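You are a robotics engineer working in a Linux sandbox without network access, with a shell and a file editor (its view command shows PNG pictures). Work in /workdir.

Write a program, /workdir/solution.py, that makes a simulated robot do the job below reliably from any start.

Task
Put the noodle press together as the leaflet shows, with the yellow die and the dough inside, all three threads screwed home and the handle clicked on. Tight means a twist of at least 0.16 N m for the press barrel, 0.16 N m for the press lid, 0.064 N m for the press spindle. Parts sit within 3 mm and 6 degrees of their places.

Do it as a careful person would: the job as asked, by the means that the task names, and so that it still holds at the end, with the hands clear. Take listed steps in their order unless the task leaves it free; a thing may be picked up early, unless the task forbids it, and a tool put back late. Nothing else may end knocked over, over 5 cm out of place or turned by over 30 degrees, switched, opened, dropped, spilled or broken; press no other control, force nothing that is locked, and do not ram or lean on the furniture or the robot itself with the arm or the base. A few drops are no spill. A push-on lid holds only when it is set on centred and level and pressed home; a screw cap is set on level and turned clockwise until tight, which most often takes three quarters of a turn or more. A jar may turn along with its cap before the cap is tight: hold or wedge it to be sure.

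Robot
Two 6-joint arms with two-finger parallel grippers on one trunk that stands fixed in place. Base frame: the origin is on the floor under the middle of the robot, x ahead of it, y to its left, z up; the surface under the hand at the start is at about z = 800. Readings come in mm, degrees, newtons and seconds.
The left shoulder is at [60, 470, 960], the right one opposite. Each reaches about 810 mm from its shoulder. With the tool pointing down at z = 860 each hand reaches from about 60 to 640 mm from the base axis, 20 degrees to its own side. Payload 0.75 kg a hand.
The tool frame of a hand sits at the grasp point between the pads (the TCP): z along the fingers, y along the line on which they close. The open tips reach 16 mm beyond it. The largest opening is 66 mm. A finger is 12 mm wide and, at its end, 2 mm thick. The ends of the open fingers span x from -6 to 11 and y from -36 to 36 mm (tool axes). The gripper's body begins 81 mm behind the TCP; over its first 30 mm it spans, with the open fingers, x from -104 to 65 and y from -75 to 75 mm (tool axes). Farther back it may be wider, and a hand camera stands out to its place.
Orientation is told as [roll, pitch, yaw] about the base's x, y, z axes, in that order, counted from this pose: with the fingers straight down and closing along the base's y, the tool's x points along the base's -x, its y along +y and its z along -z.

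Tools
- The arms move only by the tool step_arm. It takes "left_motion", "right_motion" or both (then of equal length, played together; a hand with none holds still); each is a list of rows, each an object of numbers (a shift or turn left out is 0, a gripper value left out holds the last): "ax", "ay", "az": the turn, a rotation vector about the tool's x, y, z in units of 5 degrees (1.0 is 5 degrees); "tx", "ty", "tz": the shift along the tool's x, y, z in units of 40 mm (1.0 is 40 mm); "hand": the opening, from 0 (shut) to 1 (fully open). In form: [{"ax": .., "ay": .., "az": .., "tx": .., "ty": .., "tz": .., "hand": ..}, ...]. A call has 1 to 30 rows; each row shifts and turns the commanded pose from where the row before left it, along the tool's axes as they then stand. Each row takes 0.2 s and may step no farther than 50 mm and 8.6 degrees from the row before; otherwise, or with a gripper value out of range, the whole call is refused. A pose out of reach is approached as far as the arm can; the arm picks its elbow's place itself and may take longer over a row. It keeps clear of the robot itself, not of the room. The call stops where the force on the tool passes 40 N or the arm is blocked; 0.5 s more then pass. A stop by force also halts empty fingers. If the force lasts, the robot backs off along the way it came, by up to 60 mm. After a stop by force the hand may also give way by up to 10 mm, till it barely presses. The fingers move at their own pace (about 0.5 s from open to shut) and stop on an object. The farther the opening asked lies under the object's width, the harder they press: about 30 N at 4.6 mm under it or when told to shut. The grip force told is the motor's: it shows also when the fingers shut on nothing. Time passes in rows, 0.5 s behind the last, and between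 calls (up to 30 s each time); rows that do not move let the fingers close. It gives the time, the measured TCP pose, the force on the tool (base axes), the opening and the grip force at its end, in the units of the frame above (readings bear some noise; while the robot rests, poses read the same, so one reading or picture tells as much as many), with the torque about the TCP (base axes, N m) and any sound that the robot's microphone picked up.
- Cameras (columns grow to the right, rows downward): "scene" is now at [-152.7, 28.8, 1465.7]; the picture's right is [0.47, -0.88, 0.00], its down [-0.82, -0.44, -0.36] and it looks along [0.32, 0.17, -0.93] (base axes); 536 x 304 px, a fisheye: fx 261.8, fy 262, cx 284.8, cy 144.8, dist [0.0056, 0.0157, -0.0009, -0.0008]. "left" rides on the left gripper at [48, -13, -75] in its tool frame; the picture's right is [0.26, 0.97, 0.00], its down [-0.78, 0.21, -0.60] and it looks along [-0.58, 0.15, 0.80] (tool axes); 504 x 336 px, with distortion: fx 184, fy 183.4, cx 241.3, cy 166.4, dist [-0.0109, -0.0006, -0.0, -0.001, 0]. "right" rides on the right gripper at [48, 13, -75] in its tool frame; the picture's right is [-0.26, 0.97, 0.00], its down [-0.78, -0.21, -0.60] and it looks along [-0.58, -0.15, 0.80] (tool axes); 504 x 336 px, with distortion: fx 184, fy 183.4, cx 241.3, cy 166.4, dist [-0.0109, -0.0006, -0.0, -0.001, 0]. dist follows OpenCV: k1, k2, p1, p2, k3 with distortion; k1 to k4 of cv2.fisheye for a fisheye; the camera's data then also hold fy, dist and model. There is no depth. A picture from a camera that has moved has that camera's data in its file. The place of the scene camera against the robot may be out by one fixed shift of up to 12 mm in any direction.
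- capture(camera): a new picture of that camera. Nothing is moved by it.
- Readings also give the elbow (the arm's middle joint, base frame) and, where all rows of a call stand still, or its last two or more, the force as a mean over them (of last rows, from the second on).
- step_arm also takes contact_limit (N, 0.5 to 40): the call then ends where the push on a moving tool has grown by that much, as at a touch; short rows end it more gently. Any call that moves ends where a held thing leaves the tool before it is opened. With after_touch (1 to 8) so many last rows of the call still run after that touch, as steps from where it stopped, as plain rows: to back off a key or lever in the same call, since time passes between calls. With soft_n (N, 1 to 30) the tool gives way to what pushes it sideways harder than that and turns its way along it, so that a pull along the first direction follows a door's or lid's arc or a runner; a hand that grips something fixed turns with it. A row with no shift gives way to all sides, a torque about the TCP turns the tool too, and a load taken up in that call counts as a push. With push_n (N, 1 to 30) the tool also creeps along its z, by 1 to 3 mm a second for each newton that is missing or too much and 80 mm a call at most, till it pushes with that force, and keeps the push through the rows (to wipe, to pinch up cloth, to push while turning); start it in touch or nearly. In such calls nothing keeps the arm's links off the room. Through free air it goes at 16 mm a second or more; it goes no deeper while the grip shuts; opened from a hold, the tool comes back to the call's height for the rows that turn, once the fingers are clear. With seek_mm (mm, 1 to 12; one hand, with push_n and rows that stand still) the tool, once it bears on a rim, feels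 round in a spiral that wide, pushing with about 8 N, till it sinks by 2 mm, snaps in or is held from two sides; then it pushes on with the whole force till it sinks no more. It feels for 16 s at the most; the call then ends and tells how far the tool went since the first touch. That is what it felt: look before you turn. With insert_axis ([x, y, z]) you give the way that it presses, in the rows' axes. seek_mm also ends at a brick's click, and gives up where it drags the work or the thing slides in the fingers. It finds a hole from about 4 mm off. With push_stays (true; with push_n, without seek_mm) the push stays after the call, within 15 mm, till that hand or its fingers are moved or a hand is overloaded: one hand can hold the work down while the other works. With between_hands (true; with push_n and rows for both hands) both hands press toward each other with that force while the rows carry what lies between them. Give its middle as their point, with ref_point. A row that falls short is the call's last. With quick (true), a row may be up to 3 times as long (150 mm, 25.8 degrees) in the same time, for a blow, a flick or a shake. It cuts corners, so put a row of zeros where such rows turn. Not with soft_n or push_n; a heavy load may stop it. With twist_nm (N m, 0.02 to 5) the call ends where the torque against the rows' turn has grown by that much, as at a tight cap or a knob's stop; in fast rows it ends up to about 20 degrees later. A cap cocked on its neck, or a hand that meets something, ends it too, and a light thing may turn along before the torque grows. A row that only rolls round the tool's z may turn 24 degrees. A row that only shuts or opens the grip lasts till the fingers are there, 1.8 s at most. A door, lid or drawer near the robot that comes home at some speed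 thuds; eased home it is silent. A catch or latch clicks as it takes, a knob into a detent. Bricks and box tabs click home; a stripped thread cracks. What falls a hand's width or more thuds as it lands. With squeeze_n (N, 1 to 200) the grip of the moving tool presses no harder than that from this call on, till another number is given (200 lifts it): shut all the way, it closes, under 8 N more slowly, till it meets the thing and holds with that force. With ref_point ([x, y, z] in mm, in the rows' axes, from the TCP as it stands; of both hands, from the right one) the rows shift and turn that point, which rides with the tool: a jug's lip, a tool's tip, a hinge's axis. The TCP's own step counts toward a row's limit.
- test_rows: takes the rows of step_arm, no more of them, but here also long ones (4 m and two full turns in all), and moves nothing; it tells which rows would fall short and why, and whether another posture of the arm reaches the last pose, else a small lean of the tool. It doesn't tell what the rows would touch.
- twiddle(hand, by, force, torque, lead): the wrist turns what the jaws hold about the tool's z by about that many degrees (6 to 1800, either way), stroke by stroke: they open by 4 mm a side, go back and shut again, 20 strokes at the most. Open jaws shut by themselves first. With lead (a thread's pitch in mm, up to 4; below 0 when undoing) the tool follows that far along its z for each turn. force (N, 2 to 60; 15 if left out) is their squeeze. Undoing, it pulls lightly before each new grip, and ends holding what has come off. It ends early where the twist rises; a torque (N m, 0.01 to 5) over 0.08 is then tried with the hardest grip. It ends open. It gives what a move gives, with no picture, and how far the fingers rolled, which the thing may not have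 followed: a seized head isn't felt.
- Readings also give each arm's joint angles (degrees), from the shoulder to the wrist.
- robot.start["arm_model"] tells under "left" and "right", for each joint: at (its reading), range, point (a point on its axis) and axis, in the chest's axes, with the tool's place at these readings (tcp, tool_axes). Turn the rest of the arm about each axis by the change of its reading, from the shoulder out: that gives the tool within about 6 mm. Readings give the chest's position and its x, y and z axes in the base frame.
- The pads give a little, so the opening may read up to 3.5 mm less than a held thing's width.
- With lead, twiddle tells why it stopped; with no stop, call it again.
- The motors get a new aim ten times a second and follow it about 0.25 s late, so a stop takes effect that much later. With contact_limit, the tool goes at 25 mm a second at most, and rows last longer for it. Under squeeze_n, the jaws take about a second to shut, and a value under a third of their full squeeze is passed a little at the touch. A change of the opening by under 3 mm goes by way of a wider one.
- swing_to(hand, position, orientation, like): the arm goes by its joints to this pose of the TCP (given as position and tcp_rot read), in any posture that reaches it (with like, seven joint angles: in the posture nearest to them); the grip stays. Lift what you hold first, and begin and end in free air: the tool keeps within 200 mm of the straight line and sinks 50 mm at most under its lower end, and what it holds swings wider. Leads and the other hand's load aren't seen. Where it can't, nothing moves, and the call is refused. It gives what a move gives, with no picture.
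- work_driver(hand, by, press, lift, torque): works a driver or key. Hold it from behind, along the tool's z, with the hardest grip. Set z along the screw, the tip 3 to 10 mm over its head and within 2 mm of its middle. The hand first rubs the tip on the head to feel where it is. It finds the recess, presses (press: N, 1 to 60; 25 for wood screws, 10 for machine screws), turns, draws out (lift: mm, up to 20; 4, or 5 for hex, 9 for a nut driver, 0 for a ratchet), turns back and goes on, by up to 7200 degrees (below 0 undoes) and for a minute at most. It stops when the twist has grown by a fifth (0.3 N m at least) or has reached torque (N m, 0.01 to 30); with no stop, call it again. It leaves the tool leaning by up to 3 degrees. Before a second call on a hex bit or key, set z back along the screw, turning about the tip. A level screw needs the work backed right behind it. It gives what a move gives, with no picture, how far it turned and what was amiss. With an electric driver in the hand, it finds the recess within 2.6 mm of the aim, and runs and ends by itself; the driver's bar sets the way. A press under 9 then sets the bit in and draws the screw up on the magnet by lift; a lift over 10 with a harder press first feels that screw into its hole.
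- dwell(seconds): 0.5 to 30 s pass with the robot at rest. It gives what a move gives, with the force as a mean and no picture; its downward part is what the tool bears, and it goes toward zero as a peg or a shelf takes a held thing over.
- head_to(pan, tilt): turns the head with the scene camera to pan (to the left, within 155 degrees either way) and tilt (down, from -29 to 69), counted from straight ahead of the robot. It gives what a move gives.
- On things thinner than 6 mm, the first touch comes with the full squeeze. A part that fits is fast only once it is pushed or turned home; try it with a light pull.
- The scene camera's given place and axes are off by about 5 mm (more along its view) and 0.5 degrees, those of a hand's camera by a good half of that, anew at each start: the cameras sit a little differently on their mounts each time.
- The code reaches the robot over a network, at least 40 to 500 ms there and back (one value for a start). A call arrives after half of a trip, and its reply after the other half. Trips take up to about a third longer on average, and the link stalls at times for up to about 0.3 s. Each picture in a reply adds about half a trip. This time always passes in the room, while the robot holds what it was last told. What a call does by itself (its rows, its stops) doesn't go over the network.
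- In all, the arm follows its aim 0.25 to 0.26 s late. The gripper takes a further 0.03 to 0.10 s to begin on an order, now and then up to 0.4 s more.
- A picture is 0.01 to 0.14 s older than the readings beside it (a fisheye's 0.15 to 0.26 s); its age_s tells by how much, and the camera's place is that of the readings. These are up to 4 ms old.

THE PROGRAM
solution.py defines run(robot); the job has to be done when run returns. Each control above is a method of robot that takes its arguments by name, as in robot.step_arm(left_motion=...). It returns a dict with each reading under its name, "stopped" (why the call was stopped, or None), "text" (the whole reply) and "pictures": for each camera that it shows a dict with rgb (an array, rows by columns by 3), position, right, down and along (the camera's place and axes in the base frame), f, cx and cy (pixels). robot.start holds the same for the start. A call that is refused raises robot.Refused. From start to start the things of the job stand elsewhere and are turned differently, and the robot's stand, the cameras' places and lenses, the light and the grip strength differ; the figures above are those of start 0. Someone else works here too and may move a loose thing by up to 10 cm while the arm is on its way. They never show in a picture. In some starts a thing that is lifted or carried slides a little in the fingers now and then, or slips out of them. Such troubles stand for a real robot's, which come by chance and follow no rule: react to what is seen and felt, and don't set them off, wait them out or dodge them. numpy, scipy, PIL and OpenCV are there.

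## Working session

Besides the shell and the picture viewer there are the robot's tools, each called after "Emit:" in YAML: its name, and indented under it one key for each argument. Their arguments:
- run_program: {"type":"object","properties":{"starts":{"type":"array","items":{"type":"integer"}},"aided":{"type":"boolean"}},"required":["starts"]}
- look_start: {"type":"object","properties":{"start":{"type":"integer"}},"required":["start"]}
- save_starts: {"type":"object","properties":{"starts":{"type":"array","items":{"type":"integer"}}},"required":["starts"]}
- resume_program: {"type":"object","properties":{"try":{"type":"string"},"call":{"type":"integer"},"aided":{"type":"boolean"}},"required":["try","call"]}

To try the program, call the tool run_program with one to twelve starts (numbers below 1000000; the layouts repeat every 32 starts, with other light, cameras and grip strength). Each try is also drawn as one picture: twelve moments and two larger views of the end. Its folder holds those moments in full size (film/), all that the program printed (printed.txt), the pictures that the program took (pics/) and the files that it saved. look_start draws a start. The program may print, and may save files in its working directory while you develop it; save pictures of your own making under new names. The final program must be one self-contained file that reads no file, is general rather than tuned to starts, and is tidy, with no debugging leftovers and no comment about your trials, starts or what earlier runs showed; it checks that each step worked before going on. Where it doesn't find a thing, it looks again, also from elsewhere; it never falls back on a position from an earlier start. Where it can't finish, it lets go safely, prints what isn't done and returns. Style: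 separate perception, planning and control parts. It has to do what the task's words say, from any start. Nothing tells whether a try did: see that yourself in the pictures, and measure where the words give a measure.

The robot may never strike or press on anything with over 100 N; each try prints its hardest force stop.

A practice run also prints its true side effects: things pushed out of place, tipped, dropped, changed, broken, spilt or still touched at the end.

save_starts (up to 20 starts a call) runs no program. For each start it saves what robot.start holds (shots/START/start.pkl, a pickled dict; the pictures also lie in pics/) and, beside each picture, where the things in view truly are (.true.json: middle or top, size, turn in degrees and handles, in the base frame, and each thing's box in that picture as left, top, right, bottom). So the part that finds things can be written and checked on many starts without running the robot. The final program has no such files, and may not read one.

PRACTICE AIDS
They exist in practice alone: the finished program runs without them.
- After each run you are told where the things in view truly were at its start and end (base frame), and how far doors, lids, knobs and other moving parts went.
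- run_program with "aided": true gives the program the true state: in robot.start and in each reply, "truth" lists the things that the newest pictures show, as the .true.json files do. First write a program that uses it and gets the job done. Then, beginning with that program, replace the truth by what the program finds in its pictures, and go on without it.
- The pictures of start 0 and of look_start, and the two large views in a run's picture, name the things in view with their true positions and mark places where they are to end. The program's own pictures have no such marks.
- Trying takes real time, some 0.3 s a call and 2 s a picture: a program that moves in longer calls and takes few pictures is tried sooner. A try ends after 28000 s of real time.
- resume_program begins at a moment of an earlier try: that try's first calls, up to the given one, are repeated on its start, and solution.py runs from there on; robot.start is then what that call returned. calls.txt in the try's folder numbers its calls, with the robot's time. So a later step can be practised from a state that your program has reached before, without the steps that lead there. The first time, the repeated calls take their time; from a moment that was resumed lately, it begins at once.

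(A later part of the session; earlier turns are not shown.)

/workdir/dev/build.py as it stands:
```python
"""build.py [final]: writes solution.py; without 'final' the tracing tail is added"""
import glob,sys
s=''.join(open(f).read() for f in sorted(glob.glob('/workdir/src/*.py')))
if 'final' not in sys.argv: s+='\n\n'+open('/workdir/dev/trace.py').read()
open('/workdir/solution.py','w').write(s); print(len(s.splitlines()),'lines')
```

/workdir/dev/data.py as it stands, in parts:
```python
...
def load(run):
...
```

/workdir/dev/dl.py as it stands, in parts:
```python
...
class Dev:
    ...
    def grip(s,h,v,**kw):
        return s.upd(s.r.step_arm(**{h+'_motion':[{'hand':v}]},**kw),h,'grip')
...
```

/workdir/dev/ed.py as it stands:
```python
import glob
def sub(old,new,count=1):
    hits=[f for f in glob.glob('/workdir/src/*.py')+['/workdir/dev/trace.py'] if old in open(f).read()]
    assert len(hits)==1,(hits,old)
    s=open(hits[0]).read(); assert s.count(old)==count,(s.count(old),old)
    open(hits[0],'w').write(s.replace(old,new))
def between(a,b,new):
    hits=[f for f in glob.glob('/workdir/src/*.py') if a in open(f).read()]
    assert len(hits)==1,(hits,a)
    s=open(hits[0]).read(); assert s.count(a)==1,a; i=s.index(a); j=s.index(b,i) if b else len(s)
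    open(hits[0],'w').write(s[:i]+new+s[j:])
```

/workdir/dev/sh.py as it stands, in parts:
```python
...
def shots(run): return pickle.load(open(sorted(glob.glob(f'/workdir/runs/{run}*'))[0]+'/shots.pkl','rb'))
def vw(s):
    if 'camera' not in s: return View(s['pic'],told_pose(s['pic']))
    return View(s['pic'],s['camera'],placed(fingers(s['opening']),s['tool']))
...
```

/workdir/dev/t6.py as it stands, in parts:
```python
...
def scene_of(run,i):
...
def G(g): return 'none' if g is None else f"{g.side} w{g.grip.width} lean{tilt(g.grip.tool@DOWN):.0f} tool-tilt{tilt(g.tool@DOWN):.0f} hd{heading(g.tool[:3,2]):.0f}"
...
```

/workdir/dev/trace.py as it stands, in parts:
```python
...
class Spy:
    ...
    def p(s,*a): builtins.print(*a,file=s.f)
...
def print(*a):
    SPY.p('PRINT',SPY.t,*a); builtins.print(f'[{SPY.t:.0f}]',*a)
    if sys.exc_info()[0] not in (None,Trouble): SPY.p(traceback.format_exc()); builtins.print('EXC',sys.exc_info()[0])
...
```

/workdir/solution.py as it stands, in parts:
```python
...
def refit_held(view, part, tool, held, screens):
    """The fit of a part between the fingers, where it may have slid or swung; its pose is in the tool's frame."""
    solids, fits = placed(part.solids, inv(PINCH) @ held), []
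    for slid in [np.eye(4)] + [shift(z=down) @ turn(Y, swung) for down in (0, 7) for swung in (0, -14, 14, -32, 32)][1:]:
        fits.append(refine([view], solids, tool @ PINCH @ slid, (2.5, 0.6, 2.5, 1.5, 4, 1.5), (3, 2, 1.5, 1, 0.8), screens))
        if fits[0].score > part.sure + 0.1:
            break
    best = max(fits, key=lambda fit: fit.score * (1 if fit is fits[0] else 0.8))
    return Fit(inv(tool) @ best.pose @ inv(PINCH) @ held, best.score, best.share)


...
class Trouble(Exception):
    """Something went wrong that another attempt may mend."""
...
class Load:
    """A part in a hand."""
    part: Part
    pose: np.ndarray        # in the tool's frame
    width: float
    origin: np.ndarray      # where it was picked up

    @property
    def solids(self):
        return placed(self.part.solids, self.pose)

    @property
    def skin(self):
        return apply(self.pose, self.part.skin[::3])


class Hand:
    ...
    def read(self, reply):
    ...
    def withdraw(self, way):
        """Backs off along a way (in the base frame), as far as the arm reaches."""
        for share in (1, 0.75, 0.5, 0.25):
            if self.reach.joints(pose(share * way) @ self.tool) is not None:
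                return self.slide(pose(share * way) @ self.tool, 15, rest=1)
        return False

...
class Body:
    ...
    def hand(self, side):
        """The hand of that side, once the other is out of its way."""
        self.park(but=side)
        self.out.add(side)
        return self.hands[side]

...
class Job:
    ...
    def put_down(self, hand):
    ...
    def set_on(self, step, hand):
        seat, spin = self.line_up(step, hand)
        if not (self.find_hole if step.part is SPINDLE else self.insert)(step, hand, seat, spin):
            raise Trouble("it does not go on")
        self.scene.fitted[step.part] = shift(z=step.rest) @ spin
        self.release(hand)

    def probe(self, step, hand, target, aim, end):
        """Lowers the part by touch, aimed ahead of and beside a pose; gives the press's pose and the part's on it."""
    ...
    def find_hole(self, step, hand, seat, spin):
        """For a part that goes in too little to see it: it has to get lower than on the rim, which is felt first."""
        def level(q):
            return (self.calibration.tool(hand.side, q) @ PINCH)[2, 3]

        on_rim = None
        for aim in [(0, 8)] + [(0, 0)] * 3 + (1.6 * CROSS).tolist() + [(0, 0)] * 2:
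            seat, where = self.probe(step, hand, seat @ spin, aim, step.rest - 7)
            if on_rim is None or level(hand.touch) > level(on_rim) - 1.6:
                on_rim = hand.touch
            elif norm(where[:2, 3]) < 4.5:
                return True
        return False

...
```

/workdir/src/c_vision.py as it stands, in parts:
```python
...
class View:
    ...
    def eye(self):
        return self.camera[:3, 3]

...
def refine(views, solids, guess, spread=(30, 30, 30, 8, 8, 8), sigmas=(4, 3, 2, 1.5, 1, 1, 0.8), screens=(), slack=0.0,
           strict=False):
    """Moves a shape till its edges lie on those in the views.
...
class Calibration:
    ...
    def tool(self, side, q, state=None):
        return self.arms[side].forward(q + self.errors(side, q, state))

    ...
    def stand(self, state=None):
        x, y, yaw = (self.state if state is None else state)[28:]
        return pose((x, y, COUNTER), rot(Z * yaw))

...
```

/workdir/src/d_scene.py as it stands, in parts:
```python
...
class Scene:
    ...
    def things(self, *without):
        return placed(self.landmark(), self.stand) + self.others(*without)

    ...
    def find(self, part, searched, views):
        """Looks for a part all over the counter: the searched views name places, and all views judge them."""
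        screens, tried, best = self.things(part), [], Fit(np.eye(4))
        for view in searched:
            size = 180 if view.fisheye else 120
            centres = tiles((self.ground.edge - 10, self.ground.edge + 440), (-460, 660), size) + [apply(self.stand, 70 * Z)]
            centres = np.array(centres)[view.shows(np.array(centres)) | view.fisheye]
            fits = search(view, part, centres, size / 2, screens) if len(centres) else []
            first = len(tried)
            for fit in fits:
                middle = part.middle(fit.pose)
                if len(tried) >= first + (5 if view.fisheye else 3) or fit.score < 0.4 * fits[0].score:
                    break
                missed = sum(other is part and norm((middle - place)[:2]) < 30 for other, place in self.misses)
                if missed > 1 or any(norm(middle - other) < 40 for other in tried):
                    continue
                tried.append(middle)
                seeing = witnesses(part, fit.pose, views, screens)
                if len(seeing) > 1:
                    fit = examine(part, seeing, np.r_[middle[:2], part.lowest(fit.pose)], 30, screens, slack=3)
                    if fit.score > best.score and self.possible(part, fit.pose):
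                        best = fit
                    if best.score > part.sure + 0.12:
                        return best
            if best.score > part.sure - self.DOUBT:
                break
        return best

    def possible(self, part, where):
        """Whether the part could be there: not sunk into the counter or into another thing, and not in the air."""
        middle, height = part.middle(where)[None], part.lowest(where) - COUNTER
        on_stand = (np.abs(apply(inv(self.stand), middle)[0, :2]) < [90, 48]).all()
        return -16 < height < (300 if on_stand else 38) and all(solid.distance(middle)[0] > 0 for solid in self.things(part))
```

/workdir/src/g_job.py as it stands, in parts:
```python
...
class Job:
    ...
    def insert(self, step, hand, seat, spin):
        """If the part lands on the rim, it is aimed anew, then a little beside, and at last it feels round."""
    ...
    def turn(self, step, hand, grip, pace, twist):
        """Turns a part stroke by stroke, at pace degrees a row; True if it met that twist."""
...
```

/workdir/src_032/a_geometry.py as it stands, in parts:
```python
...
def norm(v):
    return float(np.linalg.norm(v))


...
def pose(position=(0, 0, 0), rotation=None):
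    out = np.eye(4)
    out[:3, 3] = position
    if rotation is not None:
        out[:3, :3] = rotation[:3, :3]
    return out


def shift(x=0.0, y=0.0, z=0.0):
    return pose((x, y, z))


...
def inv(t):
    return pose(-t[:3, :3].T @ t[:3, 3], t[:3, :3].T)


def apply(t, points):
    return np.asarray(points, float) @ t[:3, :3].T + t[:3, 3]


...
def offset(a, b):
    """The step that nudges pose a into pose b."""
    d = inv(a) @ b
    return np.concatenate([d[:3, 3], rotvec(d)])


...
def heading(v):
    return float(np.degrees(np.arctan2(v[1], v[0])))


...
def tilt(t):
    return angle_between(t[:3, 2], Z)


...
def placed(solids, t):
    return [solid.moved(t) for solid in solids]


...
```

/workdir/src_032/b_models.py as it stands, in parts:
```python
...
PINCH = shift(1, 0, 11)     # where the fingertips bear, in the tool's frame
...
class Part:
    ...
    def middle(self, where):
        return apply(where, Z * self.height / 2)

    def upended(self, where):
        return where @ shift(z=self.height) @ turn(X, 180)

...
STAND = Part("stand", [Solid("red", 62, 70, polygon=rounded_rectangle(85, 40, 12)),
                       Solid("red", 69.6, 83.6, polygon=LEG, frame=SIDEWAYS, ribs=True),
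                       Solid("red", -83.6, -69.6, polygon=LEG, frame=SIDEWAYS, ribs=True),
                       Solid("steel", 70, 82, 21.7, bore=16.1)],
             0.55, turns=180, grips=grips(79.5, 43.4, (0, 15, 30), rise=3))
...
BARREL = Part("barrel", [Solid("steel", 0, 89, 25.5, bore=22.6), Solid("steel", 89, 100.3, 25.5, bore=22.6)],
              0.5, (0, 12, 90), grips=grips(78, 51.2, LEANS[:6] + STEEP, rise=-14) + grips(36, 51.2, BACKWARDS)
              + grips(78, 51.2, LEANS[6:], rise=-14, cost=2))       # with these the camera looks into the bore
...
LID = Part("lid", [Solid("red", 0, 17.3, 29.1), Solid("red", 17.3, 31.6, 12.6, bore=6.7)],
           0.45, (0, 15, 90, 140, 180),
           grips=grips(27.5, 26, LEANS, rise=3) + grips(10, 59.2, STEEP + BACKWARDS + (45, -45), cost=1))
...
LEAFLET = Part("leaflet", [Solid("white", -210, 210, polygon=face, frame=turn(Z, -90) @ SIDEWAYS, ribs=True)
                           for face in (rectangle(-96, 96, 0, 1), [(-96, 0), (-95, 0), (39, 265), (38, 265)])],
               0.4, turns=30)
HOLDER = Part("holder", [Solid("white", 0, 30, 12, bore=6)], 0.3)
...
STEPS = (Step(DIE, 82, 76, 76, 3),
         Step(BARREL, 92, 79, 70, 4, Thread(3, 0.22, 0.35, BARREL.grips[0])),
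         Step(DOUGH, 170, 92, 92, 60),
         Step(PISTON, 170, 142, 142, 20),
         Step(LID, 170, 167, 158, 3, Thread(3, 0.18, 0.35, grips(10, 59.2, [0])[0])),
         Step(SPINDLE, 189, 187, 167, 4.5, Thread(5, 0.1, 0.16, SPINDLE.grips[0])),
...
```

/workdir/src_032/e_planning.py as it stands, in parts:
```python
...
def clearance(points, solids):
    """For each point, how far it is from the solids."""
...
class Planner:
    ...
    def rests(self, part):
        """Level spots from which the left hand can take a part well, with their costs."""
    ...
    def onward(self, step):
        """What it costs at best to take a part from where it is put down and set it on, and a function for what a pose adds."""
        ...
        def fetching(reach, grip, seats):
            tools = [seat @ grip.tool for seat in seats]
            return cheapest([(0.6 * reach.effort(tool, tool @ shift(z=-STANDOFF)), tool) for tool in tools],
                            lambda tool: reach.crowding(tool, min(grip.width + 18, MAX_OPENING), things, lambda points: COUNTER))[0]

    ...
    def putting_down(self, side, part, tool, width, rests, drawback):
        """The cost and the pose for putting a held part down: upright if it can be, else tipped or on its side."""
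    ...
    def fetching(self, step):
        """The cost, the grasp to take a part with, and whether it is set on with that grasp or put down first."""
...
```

```bash
cd /workdir; grep -v '^  #' runs/032_start68/log.txt | cut -c1-170 | sed -n '190,215p'; for r in 67 77; do grep -B6 -A1 "stopped on its way" runs/032_start$r/log.txt | cut -c1-330; echo; done
```

```text
> carry_out lid t=637.4 cpu=118
examine lid r60 s0.11 [330.9 201.5 970.7] t139 T[326 110  15] t180 y74 z-800 cpu1.2
examine lid r110 s0.54 [389.7 200.2 832.3] t90 T[326 110  15] t180 y74 z-800 cpu1.4
find lid s0.90 [394.8  95.7 829. ] t102 T[326 110  15] t180 y74 z-800 cpu15.3
__init__ edge 292.0 cpu0.5
route 3 
route 3 cpu0.6
examine lid r60 s0.12 [404.5  57.5 825.1] t96 T[326 110  15] t180 y74 z-800 cpu1.1
examine lid r110 s0.00 [310.9  61.8 825.1] t140 T[326 110  15] t180 y74 z-800 cpu1.1
find lid s0.90 [394.6  95.3 829.3] t101 T[326 110  15] t180 y74 z-800 cpu11.4
__init__ edge 292.0 
route 3 
route 3 cpu0.6
examine lid r60 s0.02 [410.7 111.9 836.4] t96 T[326 110  15] t180 y74 z-800 cpu1.5
examine lid r110 s0.15 [413.6  64.2 840.4] t99 T[326 110  15] t180 y74 z-800 cpu1.1
find lid s0.90 [394.3  94.6 829. ] t102 T[326 110  15] t180 y74 z-800 cpu14.1
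__init__ edge 292.0 
route 3 
route 3 cpu0.6
examine lid r60 s0.02 [392.2 170.9 832.8] t102 T[326 110  15] t180 y74 z-800 cpu1.4
examine lid r110 s0.00 [310.8  63.9 825.1] t140 T[326 110  15] t180 y74 z-800 cpu1.2
find lid s0.89 [394.6  95.6 829.8] t101 T[326 110  15] t180 y74 z-800 cpu12.2
__init__ edge 292.0 
route 3 
route 3 cpu0.7
examine lid r60 s0.01 [398.6 170.5 824.2] t137 T[326 110  15] t180 y74 z-800 cpu1.6
  #92 231.6 step {'left_mo': 5} [408.3, -28.8, 937.1] [-0.5, -11.5, -60.5] F [-4.4, 5.9, -1.6] T [-0.1, -0.07, 0.01] o 24.5 0.0  
  #93 capture left 32
refit_held barrel s0.38 sh0.58 d[ 1.3  0.2  1.8 -0.1  0.4 -0. ] [415.  -39.  908.5] t1 T[406 -37 860] t0 y-25 z10 cpu0.6
> set_on barrel t=231.6 cpu=63
route 3 
  #94 233.9 step {'left_mo': 20} [407.4, -28.1, 935.6] [-0.7, -11.2, -60.5] F [-2.6, 2.9, -1.3] T [0.0, -0.08, 0.0] o 0.0 10.6 stopped in row 1 (left hand): the held thing left the tool; the commanded pose is now the measured one 
PRINT 233.9 barrel: the arm was stopped on its way
> recover 
--
  #198 447.2 step {'left_mo': 5} [373.3, 347.9, 913.2] [-1.0, 2.0, -44.7] F [0.3, -0.8, -2.9] T [-0.1, -0.1, 0.01] o 39.8 20.1  
  #199 capture left 53
refit_held dough s0.77 sh0.89 d[ 0.6 -0.   0.6  0.7 -0.7 -0. ] [383.  343.4 884.5] t1 T[373 345 885] t1 y-60 z60 
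> set_on dough t=447.2 cpu=82
route 3 
  #200 451.2 step {'left_mo': 14} [379.4, 298.8, 1056.5] [-0.8, 2.9, -42.6] F [3.6, -1.6, 1.4] T [0.03, 0.14, 0.03] o 0.0 16.0 stopped in row 11 (left hand): the held thing left the tool; the commanded pose is now the measured one {'heard': 'thud'}
PRINT 451.2 dough: the arm was stopped on its way
> recover 

  #207 404.7 step {'left_mo': 5} [332.3, 580.3, 883.4] [0.2, 18.7, 106.8] F [1.0, 1.2, -2.7] T [0.01, -0.08, 0.09] o 20.3 26.0  
  #208 capture left 57
refit_held piston s0.55 sh0.72 d[ 0.8 -0.2  1.6 -0.6  0.8  0. ] [326.  576.9 866.2] t17 T[329 569 867] t17 y-10 z47 
> set_on piston t=404.7 cpu=120
route 3 
  #209 408.8 step {'left_mo': 30} [365.8, 534.4, 1034.8] [-4.3, 15.9, 79.8] F [2.2, 1.6, 2.0] T [0.04, 0.04, -0.04] o 0.0 17.3 stopped in row 13 (left hand): the held thing left the tool; the commanded pose is now the measured one {'heard': 'thud'}
PRINT 408.8 piston: the arm was stopped on its way
> recover 
```

```bash
cd /workdir; sed -n '/def distance/,/def /p' src/a_geometry.py | head -40; cat > dev/t7.py <<'E'
from t6 import *
sc,pl,S=scene_of('032_start68',83)
idx=[i for i,s in enumerate(S) if s['cam']=='scene']; print(idx)
i=idx[1]; vs=[vw(s) for s in S[i:i+9]]
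sc.places.pop(LID,None); sc.fitted.pop(LID,None)
f=sc.find(LID,vs,vs); print(f.score,f.share,LID.middle(f.pose),tilt(f.pose))
g=clearance(apply(f.pose,LID.skin),sc.things(LID)); print(np.percentile(g,[0,5,10,25,50]))
E
cd dev; OMP_NUM_THREADS=1 python3 t7.py
```

```text
    def distance(self, points):
        """Signed distance of the points from the solid (exact enough near it)."""
        own = apply(self.to_own, points)
        if self.polygon is None:
            radial = np.hypot(own[:, 0], own[:, 1])
            across = np.maximum(radial - self.radius, self.bore - radial if self.bore else -np.inf)
        else:
            across = (own[:, :2] @ self.normals.T - self.levels).max(1)
        along = np.maximum(own[:, 2] - self.z1, self.z0 - own[:, 2])
        return np.where((across > 0) & (along > 0), np.hypot(across, along), np.maximum(across, along))

    def skin(self, spacing):
    def distance(self, points):
        return (points @ self.planes[:, :3].T + self.planes[:, 3]).max(1)

    def skin(self, spacing):
[2, 85, 96, 107, 118, 129, 140, 151, 162, 173, 184, 195, 206, 217, 228, 239, 250, 261]
0.8969917079407482 0.275 [394.84  95.68 829.01] 101.9095387704237
[ 1.4   5.68 10.9  17.82 24.85]
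```

```bash
cd /workdir; python3 - <<'E'
import sys; sys.path.insert(0,'/workdir/dev')
from ed import *
sub('''                missed = sum(other is part and norm((middle - place)[:2]) < 30 for other, place in self.misses)
                if missed > 1 or any(''','''                if self.missed(part, fit.pose) or any(''')
sub('''if fit.score > best.score and self.possible(part, fit.pose):''','''if fit.score > best.score and self.possible(part, fit.pose) and not self.missed(part, fit.pose):''')
sub('''    def possible(self, part, where):''','''    def missed(self, part, where):
        """Whether close looks have twice failed to find the part there."""
        return sum(other is part and norm((part.middle(where) - place)[:2]) < 30 for other, place in self.misses) > 1

    def possible(self, part, where):''')
E
cat > dev/t7.py <<'E'
from t6 import *
sc,pl,S=scene_of('032_start73',47)
sc.places[BARREL]=BARREL.upended(sc.stand@sc.fitted.pop(BARREL))
t=time.process_time(); c,g,d=pl.fetching(STEPS[1]); print(c,G(g),d,time.process_time()-t)
c,w=pl.putting_down(g.side,BARREL,g.grip.tool,51.2,pl.rests(BARREL),pl.onward(STEPS[1])[1]); print(c,BARREL.middle(w),tilt(w),heading(w[:3,2])); sc.places[BARREL]=w
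c,g,d=pl.fetching(STEPS[1]); print(c,G(g),d)
E
cd dev; python3 build.py; OMP_NUM_THREADS=1 python3 t7.py; cd ..; grep -v '^  #' runs/032_start74/log.txt | cut -c1-170 | sed -n '/> set_on spindle/,/> screw spindle/p' | head -70
```

```text
2618 lines
9.427023214776835 left w51.2 lean115 tool-tilt65 hd-45 False 11.146383299
6.5996682932135355 [348.  332.  835.5] 90.0 -105.00000000000001
2.171226508102069 left w51.2 lean60 tool-tilt30 hd75 True
> set_on spindle t=759.9 cpu=118
route 3 cpu0.7
refit_held spindle s0.57 sh0.87 d[-14.7   2.6  -4.    1.6   9.8  -0.2] [ 420.7  108.6 1073.8] t11 T[ 422  114 1075] t1 y157 z229 
find_large stand s0.46 [354.5 112.8 802.6] y10 cpu2.0
find_press s0.62 sh0.57 d[-0.2 -0.5  2.  -0.6  0.5 -0. ] at[351.3 113.8] y7.2 T[354 114 841] t0 y6 z0 cpu2.4
sight rel[ 68.1 -22.9 228.1] t10.1 cpu2.9
refit_held spindle s0.65 sh0.98 d[ 1.6  0.8  1.4  0.6 -0.9  0. ] [ 352.7  115.7 1058. ] t1 T[ 355  120 1059] t9 y158 z210 
find_large stand s0.67 [351.6 113.7 803. ] y7 cpu1.0
find_press s0.70 sh0.35 d[ 1.3  1.3  4.1 -2.4  0.7  0.7] at[351.3 113.9] y7.1 T[354 114 841] t0 y6 z0 cpu1.4
observe REJECTED 
sight rel[ -2.1  -4.7 207.4] t2.2 cpu1.7
refit_held spindle s0.74 sh0.97 d[ 0.2  1.  -0.5  0.7 -0.3  0. ] [ 350.1  124.2 1054.3] t1 T[ 350  125 1058] t8 y-173 z210 
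find_press s0.72 sh0.44 d[ 1.4 -0.2 -2.  -0.  -0.7 -0. ] at[351.8 124.2] y6.7 T[354 114 841] t0 y6 z0 
sight rel[ -2.6   0.1 209.7] t1.6 
refit_held spindle s0.74 sh0.95 d[ 0.2  0.4 -0.   0.2 -0.2  0. ] [ 351.3  122.  1039.4] t0 T[ 352  123 1043] t8 y-173 z195 
find_press s0.78 sh0.40 d[ 0.5 -0.9 -1.3  0.6 -0.3 -0.2] at[352.1 122.8] y6.5 T[354 114 841] t0 y6 z0 
sight rel[ -1.    1.4 194.4] t0.4 
bears True z1067.4 
lower 186.2 (to 180) miss[ 0.5 -1. ] touch[ 347.8  113.9 1059.8] 
refit_held spindle s0.73 sh0.95 d[-1.5  0.4 -0.4  0.2  1.1 -0.1] [ 348.9  113.1 1032.1] t1 T[ 348  116 1035] t10 y-174 z187 
find_press s0.74 sh0.45 d[-0.4 -0.5 -0.6  0.3 -1.   0.1] at[352.1 121.6] y6.5 T[354 114 841] t0 y6 z0 
sight rel[ -1.1  -7.5 186.6] t0.9 
lower 178.2 (to 180) miss[-3.7  0.1] touch[ 348.3  120.3 1052.3] 
refit_held spindle s0.71 sh0.95 d[ 1.5 -0.1  0.2 -0.1 -1.2  0.1] [ 348.6  120.6 1024.5] t2 T[ 349  123 1028] t11 y-173 z179 
find_press s0.79 sh0.41 d[ 0.7 -0.4 -0.7  0.9 -0.2 -0. ] at[350.8 120.8] y6.6 T[354 114 841] t0 y6 z0 
sight rel[ -3.2   2.8 179. ] t1.1 
> release 
find_press s0.86 sh0.54 d[ 0.4  1.1 -1.   1.5 -0.4  0.1] at[351.3 120. ] y6.6 T[354 114 841] t0 y6 z0 
find_on_press spindle s0.12 sh0.95 [  0.2  -0.1 177.3] t1.2 T[293 -22 816] t90 y5 z0 
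route 3 
find_press s0.78 sh0.72 d[-2.1 -1.8 -3.1  0.7  0.2  0.9] at[351.1 119.3] y6.4 T[354 114 841] t0 y6 z0 
find_on_press spindle s0.06 sh0.84 [ -0.4  -0.3 168.1] t0.9 T[293 -22 816] t90 y5 z0 
route 3 
find_large stand s0.11 [448.8 167.2 804.6] y55 cpu1.4
find_press s0.69 sh0.32 d[ 0.   1.6  0.4  0.8 -0.8 -0.4] at[351.2 115.7] y7.0 T[354 114 841] t0 y6 z0 cpu1.9
find_on_press spindle s0.00 sh0.82 [ -0.   -0.3 165.9] t0.9 T[293 -22 816] t90 y5 z0 
PRINT 828.3 spindle: it does not sit right on the press
> recover 
> carry_out spindle t=834.9 cpu=131
route 3 
examine spindle r60 s0.04 [ 350.4  113.8 1006.4] t2 T[293 -22 816] t90 y5 z0 cpu1.1
examine spindle r110 s0.10 [441.  235.9 826.5] t74 T[293 -22 816] t90 y5 z0 cpu1.2
find spindle s0.46 [291.5 -19.  810. ] t88 T[293 -22 816] t90 y5 z0 cpu12.2
__init__ edge 192.0 
examine spindle r60 s0.38 [291.  -21.5 812.8] t87 T[293 -22 816] t90 y5 z0 cpu1.3
direct 4.27 left w26 lean90 tool-tilt3 hd96 cpu1.1
relay 8.18 left w26 lean90 tool-tilt3 hd96 cpu8.0
refine pick n1 s0.46 sh1.00 d[-6.5 -1.5 -3.5 -1.7 -3.8 -0. ] 
refine pick n3 s0.49 sh1.00 d[ 0.8  0.2 -0.4  0.1 -1.7  0. ] 
bears True z821.3 
approach False [-1.2 -0.5 -9.6  0.1 -0.3  0.6] 
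PRINT 925.1 spindle: the fingers met something on the way to it
> recover 
> carry_out spindle t=928.7 cpu=162
route 3 
examine spindle r60 s0.48 [291.3 -22.  813.2] t88 T[293 -22 816] t90 y5 z0 cpu1.3
direct 7.40 left w26 lean90 tool-tilt2 hd96 cpu1.2
relay 11.30 left w26 lean90 tool-tilt2 hd96 cpu8.8
route 3 
refine pick n1 s0.50 sh1.00 d[-6.1 -1.7 -1.8 -0.9 -1.4 -0. ] 
refine pick n3 s0.47 sh1.00 d[ 1.2 -0.1  0.9  0.2  0.9  0. ] 
approach True [ 0.1  0.2  0.8  0.1  0.3 -0.1] 
refit_held spindle s0.59 sh0.98 d[ 0.9 -0.4 -1.6 -0.4  0.4  0. ] [290.6 -22.7 859.6] t89 T[293 -21 865] t90 y3 z49 
> set_on spindle t=978.0 cpu=176
route 3 
refit_held spindle s0.68 sh1.00 d[-2.7  0.3 -1.1  0.3  3.2 -0. ] [ 412.4  150.5 1073.9] t4 T[ 416  150 1077] t3 y-127 z230 
find_press s0.72 sh0.59 d[-1.3 -0.7 -2.9 -0.5  0.1 -1.6] at[351.5 115.3] y7.2 T[354 114 841] t0 y6 z0 
sight rel[ 62.9  25.9 230.7] t3.6 
refit_held spindle s0.64 sh1.00 d[-0.1  0.   0.1  0.   0.1  0. ] [ 348.4  115.9 1053.6] t1 T[ 352  116 1055] t1 y-129 z208 
find_press s0.74 sh0.59 d[ 0.4 -1.4  0.5 -0.5 -0.1  0.1] at[350.7 115.1] y6.3 T[354 114 841] t0 y6 z0 
```

```bash
cd /workdir; sed -n '/> carry_out spindle/,/> release/p' runs/032_start74/log.txt | grep "capture\|refit\|refine" | cut -c1-150 | head -24
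```

```text
  #327 capture right 81
  #329 capture right 82
  #334 capture left 83
refine pick n1 s0.72 sh1.00 d[-0.6  1.2 -0.8  0.7  1.4 -0. ] 
refine pick n3 s0.69 sh1.00 d[ 0.6 -0.4 -0.3 -0.4 -0.6  0. ] 
  #342 capture left 84
refit_held spindle s0.75 sh0.91 d[-0.   0.8 -0.4  0.9  0.9 -0. ] [364.6 -86.2 899.4] t1 T[367 -87 900] t0 y-155 z54 
  #346 capture left 85
refit_held spindle s0.57 sh0.87 d[-14.7   2.6  -4.    1.6   9.8  -0.2] [ 420.7  108.6 1073.8] t11 T[ 422  114 1075] t1 y157 z229 
  #348 capture left 86
refit_held spindle s0.65 sh0.98 d[ 1.6  0.8  1.4  0.6 -0.9  0. ] [ 352.7  115.7 1058. ] t1 T[ 355  120 1059] t9 y158 z210 
  #351 capture left 87
refit_held spindle s0.74 sh0.97 d[ 0.2  1.  -0.5  0.7 -0.3  0. ] [ 350.1  124.2 1054.3] t1 T[ 350  125 1058] t8 y-173 z210 
  #353 capture left 88
refit_held spindle s0.74 sh0.95 d[ 0.2  0.4 -0.   0.2 -0.2  0. ] [ 351.3  122.  1039.4] t0 T[ 352  123 1043] t8 y-173 z195 
  #359 capture left 89
refit_held spindle s0.73 sh0.95 d[-1.5  0.4 -0.4  0.2  1.1 -0.1] [ 348.9  113.1 1032.1] t1 T[ 348  116 1035] t10 y-174 z187 
  #364 capture left 90
refit_held spindle s0.71 sh0.95 d[ 1.5 -0.1  0.2 -0.1 -1.2  0.1] [ 348.6  120.6 1024.5] t2 T[ 349  123 1028] t11 y-173 z179 
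  #376 capture left 94
  #378 capture left 95
  #382 capture scene 96
  #384 capture right 97
  #386 capture right 98
```

```bash
cd /workdir; python3 dev/sh.py 032_start74 84 85 86 88 89 90 z=60 first; sed -n '/^def agreement/,/^def /p' src/c_vision.py
```

```text
def agreement(view, solids, line, strict):
    """How well a picture shows an outline (edges that run its way, the right colours inside): score and evidence.

    With strict, the outline also has to show on every side.
    """
    across = np.array([(sample(view.grain, line.uv + line.normals * step) * doubled(line.normals)).sum(1)
                       for step in (-0.6, 0, 0.6)]).max(0)
    colour = np.zeros(len(line))
    for index, solid in enumerate(solids):
        colour += (line.inside == index) * sample(view.colours[solid.colour], line.uv - 2.2 * line.normals)
    tint = np.sqrt(colour.sum() / max((line.inside >= 0).sum(), 1))
    sides = (line.normals @ COMPASS.T > 0.85) & (line.outside < 0)[:, None]
    weakest = np.min((across @ sides + 0.6) / (sides.sum(0) + 1.5))
    closed = 0.6 + 0.4 * ramp(weakest, 0.0, 0.4) if strict else 1.0
    return max(np.average(across, weights=line.weights), 0) * tint * closed, (across - 0.3).sum() * tint


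def refine(views, solids, guess, spread=(30, 30, 30, 8, 8, 8), sigmas=(4, 3, 2, 1.5, 1, 1, 0.8), screens=(), slack=0.0,
```

View /workdir/dev/m.png

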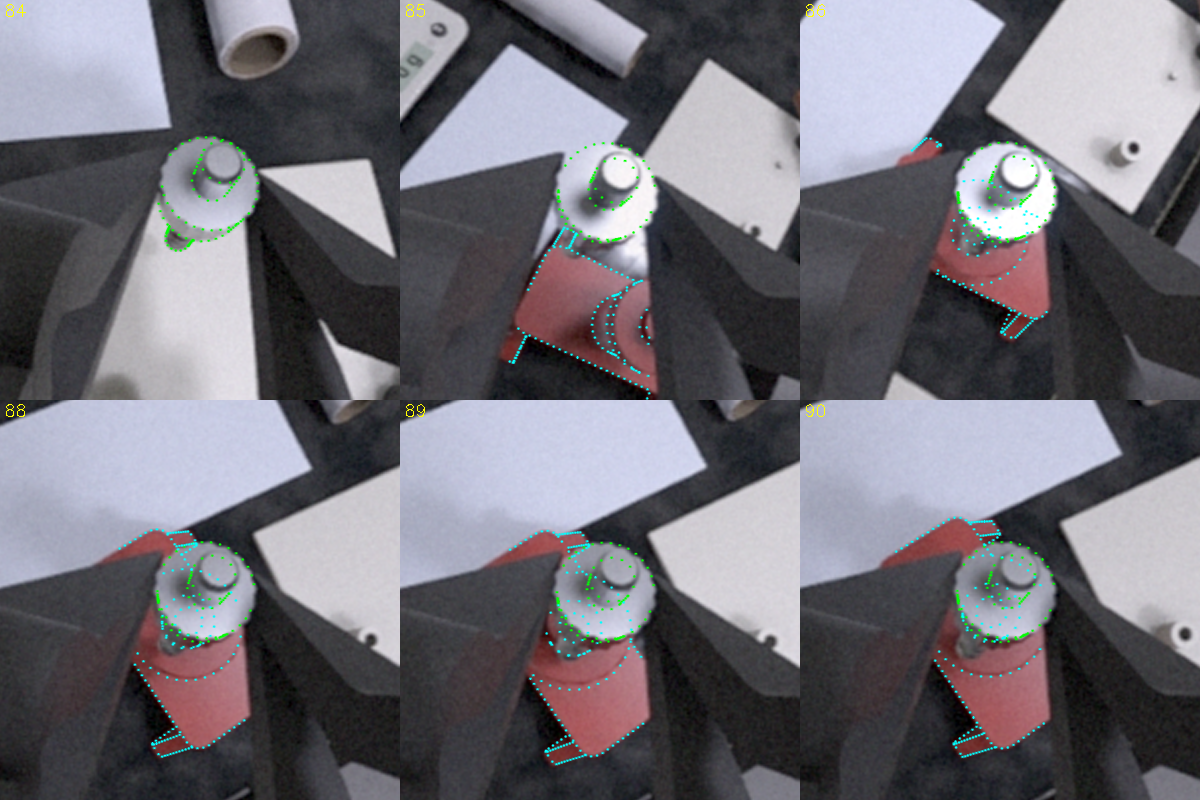

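```bash
cd /workdir; sed -n '/^class Fit/,/^def /p' src/c_vision.py | head -30; grep -n "'load'" dev/trace.py | cut -c1-300; cat > dev/rh.py <<'E'
from sh import *
import multiprocessing as mp
def work(d):
    out=[]
    S=pickle.load(open(d+'/shots.pkl','rb')); P={**PART,'leaflet':LEAFLET,'holder':HOLDER}
    for i,s in enumerate(S):
        if not s.get('load') or not s['fits'] or s['fits'][0][0]=='press' or 'camera' not in s: continue
        name,held=s['load'][:2]; part=P[name]; v=vw(s); tool=s['tool']
        tr=[t for t in s.get('truth') or [] if name in t['name'] and (name!='die' or 'yellow' in t['name'])]
        if not tr: continue
        screens=placed(STAND.solids,s['stand'])+[x for n,w in s['fitted'].items() for x in placed(P[n].solids,s['stand']@w)]
        solids=placed(part.solids,inv(PINCH)@held); fits=[]
        for slid in [np.eye(4)] + [shift(z=down) @ turn(Y, swung) for down in (0, 7) for swung in (0, -14, 14, -32, 32)][1:]:
            f=refine([v], solids, tool @ PINCH @ slid, (2.5, 0.6, 2.5, 1.5, 4, 1.5), (3, 2, 1.5, 1, 0.8), screens)
            w=f.pose@inv(PINCH)@held
            fits.append((f.score,f.evidence,f.share,tilt(w),*offset(tool@PINCH,f.pose),*(part.middle(w)-tr[0]['centre'])))
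        out.append((d.split('/')[-1],i,name,tr[0]['tilt'],np.array(fits)))
    return out
if __name__=='__main__':
    with mp.Pool(2) as p: R=sum(p.map(work,sorted(glob.glob('/workdir/runs/03[0-2]_start*'))),[])
    pickle.dump(R,open('/workdir/dev/rh.pkl','wb')); print(len(R))
E
cd dev; time OMP_NUM_THREADS=1 python3 rh.py
```

```text
class Fit:
    pose: np.ndarray
    score: float = 0.0      # how well the edges and the colours agree with the pictures, up to 1
    share: float = 0.0      # how much of the shape is in sight
    evidence: float = 0.0   # the length of the edges that were found, less those that were not
    information: np.ndarray = field(default_factory=lambda: np.zeros((6, 6)))

    @property
    def merit(self):
        """For choosing between postures at one place."""
        return self.score * self.evidence


def agreement(view, solids, line, strict):
1037
real	6m37.296s
user	10m57.547s
sys	1m11.403s
```

```bash
cd /workdir/dev; cat > rh2.py <<'E'
import pickle,numpy as np
R=pickle.load(open('rh.pkl','rb'))
sure=dict(die=.55,barrel=.5,dough=.45,piston=.4,lid=.45,spindle=.36,handle=.38)
def err(f,t): return min(abs(f[3]-t),abs(180-f[3]-t))
def old(n,F):
    if F[0,0]>sure[n]+.1: return 0
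    return int(np.argmax(F[:,0]*np.r_[1,[.8]*9]))
def mk(gate,w):
    def f(n,F):
        if F[0,0]>sure[n]+gate: return 0
        return int(np.argmax(F[:,0]*F[:,1]*np.r_[1,[w]*9]))
    return f
rules={'old':old,'first':lambda n,F:0,**{f'm{g}_{w}':mk(g,w) for g in (.1,1) for w in (.8,.6,.4)}}
for k,r in rules.items():
    bad=[(x[0][2:].replace('start',''),x[1],x[2][:3]) for x in R if err(x[4][r(x[2],x[4])],x[3])>5]
    print(k,len(bad),bad[:40] if k in('old','m1_0.8') else '')
print()
for x in R:
    if x[0]=='032_start74' and x[2]=='spindle' and x[1]<92: print(x[1],x[3],[tuple(np.round(f[[0,1,3]],2)) for f in x[4][[0,1,2,5]]])
E
python3 rh2.py | sed 's/np.float64//g'
```

```text
old 36 [('0_1', 24, 'die'), ('0_1', 25, 'die'), ('0_1', 26, 'die'), ('0_20', 32, 'bar'), ('0_20', 34, 'bar'), ('0_20', 76, 'pis'), ('0_20', 77, 'pis'), ('0_29', 114, 'han'), ('0_29', 115, 'han'), ('0_29', 116, 'han'), ('0_29', 117, 'han'), ('1_14', 26, 'die'), ('1_14', 27, 'die'), ('1_14', 28, 'die'), ('1_14', 29, 'die'), ('1_20', 72, 'pis'), ('1_23', 26, 'die'), ('1_23', 27, 'die'), ('1_23', 28, 'die'), ('1_29', 120, 'han'), ('1_31', 24, 'die'), ('1_31', 26, 'die'), ('1_31', 27, 'die'), ('1_31', 57, 'pis'), ('1_31', 58, 'pis'), ('2_67', 27, 'die'), ('2_70', 24, 'die'), ('2_70', 26, 'die'), ('2_70', 27, 'die'), ('2_70', 58, 'pis'), ('2_74', 85, 'spi'), ('2_74', 86, 'spi'), ('2_74', 87, 'spi'), ('2_74', 88, 'spi'), ('2_74', 89, 'spi'), ('2_74', 90, 'spi')]
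first 33 
m0.1_0.8 37 
m0.1_0.6 35 
m0.1_0.4 33 
m1_0.8 37 [('0_1', 24, 'die'), ('0_1', 25, 'die'), ('0_1', 26, 'die'), ('0_20', 34, 'bar'), ('0_20', 68, 'dou'), ('0_20', 69, 'dou'), ('0_23', 38, 'bar'), ('0_23', 115, 'spi'), ('0_29', 114, 'han'), ('0_29', 115, 'han'), ('0_29', 116, 'han'), ('0_29', 117, 'han'), ('1_14', 26, 'die'), ('1_14', 27, 'die'), ('1_14', 28, 'die'), ('1_14', 29, 'die'), ('1_20', 72, 'pis'), ('1_23', 26, 'die'), ('1_23', 27, 'die'), ('1_23', 28, 'die'), ('1_23', 38, 'bar'), ('1_29', 120, 'han'), ('1_31', 24, 'die'), ('1_31', 26, 'die'), ('1_31', 57, 'pis'), ('1_5', 59, 'pis'), ('2_67', 27, 'die'), ('2_70', 24, 'die'), ('2_70', 26, 'die'), ('2_70', 27, 'die'), ('2_74', 86, 'spi'), ('2_74', 88, 'spi'), ('2_77', 24, 'die'), ('2_77', 25, 'die'), ('2_77', 26, 'die'), ('2_77', 27, 'die'), ('2_77', 72, 'pis')]
m1_0.6 33 
m1_0.4 33 

84 0 [((0.75), (46.0), (0.63)), ((0.31), (5.52), (14.21)), ((0.61), (25.99), (5.86)), ((0.75), (46.77), (0.52))]
85 1 [((0.45), (26.89), (1.05)), ((0.18), (-0.8), (9.32)), ((0.55), (24.2), (8.97)), ((0.5), (29.33), (2.28))]
86 9 [((0.65), (34.23), (0.93)), ((0.66), (42.3), (8.86)), ((0.58), (20.14), (18.75)), ((0.65), (32.14), (1.04))]
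87 8 [((0.74), (31.54), (0.99)), ((0.7), (42.05), (8.93)), ((0.66), (15.3), (18.61)), ((0.74), (31.13), (1.08))]
88 8 [((0.74), (32.53), (0.5)), ((0.69), (41.54), (9.35)), ((0.64), (12.51), (19.17)), ((0.74), (32.36), (0.25))]
89 10 [((0.73), (29.74), (1.32)), ((0.69), (40.31), (10.19)), ((0.6), (7.36), (19.29)), ((0.72), (29.02), (2.04))]
90 11 [((0.71), (27.09), (1.58)), ((0.69), (40.9), (11.57)), ((0.6), (7.9), (17.58)), ((0.7), (26.12), (1.12))]
```

```bash
cd /workdir; cat runs/03[0-2]_start*/log.txt | grep PRINT | cut -d' ' -f3- | sort | uniq -c | sort -rn | head -40; for f in runs/03[0-2]_start*/log.txt; do grep -v '^  #' $f | sed -n '/> set_on spindle/,/> release/p' | grep -B1 '> release' | grep sight | cut -c10-36 | tr '\n' ' '; done; echo
```

```text
     31 The press is put together.
      9 barrel: it does not get tight
      7 die: there is no way to grasp it
      6 spindle: the spindle is not to be seen
      6 spindle: the hand does not get over it to turn it
      5 handle: there is no way for the arm
      4 spindle: the fingers met something on the way to it
      3 die: it is no longer where it was
      2 lid: there is no way for the arm
      2 lid: the fingers met something on the way to it
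      2 lid: it does not get into the hand as it should
      2 Not done: spindle, handle
      1 spindle: it does not sit right on the press
      1 spindle: it does not go on
      1 piston: the arm was stopped on its way
      1 lid: it is not between the fingers
      1 lid: it does not sit right on the press
      1 handle: the fingers met something on the way to it
      1 handle: it is no longer where it was
      1 handle: it has not clicked on
      1 handle: it does not go on
      1 handle: it cannot be set on the way it is held
      1 dough: the arm was stopped on its way
      1 dough: it slipped out of the fingers
      1 die: the fingers did not close on it as they should
      1 die: it does not get into the hand as it should
      1 barrel: there is no way for the arm
      1 barrel: the arm was stopped on its way
      1 barrel: it slipped out of the fingers
      1 Not done: die, barrel, dough, piston, lid, spindle, handle
      1 Not done: barrel, dough, piston, lid, spindle, handle
[ -0.   -0.3 187.8] t0.4  [  0.2  -0.6 186.3] t0.2  [  0.4   0.9 186.6] t0.4  [ -0.8  -0.1 186.7] t1.6  [  0.1  -0.2 186.2] t1.2  [  0.8   1.3 185.6] t0.3  [  1.7   0.9 185.6] t1.3  [ -0.1  -0.6 186.5] t1.2 cp [ -1.3  -0.9 184.8] t0.7  [  1.    1.2 187.5] t0.7  [ -1.2   0.7 186.2] t1.5  [ -1.8   1.8 185.4] t1.1  [ -0.3  -0.7 187.7] t2.2  [ -0.3   0.1 186.4] t0.6  [ -1.5   2.8 187. ] t0.6  [  2.   -1.9 187. ] t1.3  [  0.6   1.8 187.8] t1.0  [  1.    0.9 185.6] t0.1  [  0.6  -1.6 187. ] t1.7 cp [ -1.6  -0.4 187.3] t1.8  [  0.1   0.2 187.5] t0.3  [  0.6  -1.2 186.7] t0.9  [  0.6   0.8 185.7] t0.2  [ -0.3  -1.  185.7] t0.3  [ -0.1  -0.7 187.1] t0.5 cp [ -0.3  -0.8 185.8] t0.3  [ -0.9   0.7 185.9] t0.5  [  0.2   0.9 184.3] t0.4  [ -3.2   2.8 179. ] t1.1  [ -1.2  -1.6 185.9] t0.8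  [ -0.4   0.  187.6] t1.3  [  1.   -0.1 186.5] t0.4  [ -1.5   0.1 186. ] t0.8  
```

```bash
cd /workdir; python3 - <<'E'
import sys; sys.path.insert(0,'/workdir/dev')
from ed import *
sub('key=lambda fit: fit.score * (1 if fit is fits[0] else 0.8))','key=lambda fit: fit.merit * (1 if fit is fits[0] else 0.7))')
sub('''            if on_rim is None or level(hand.touch) > level(on_rim) - 1.6:
                on_rim = hand.touch
            elif norm(where[:2, 3]) < 4.5:''','''            if on_rim is None or level(hand.touch) > level(on_rim) - 1.6:
                on_rim = hand.touch
            elif norm(where[:2, 3]) < 4.5 and where[2, 3] > step.rest - 5:''')
sub('''(step, hand, seat, spin):
            raise Trouble("it does not go on")''','''(step, hand, seat, spin):
            hand.load.refusals += 1
            if hand.load.refusals > 1:      # it may sit otherwise in the fingers than it looks
                hand.withdraw(30 * Z)
                self.put_down(hand)
            raise Trouble("it does not go on")''')
sub('''    origin: np.ndarray      # where it was picked up
''','''    origin: np.ndarray      # where it was picked up
    refusals: int = 0       # how often it would not go on
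''')
E
python3 dev/build.py; python3 -c "import ast;ast.parse(open('solution.py').read())"; cp -r src src_033
```

```text
2623 lines
```

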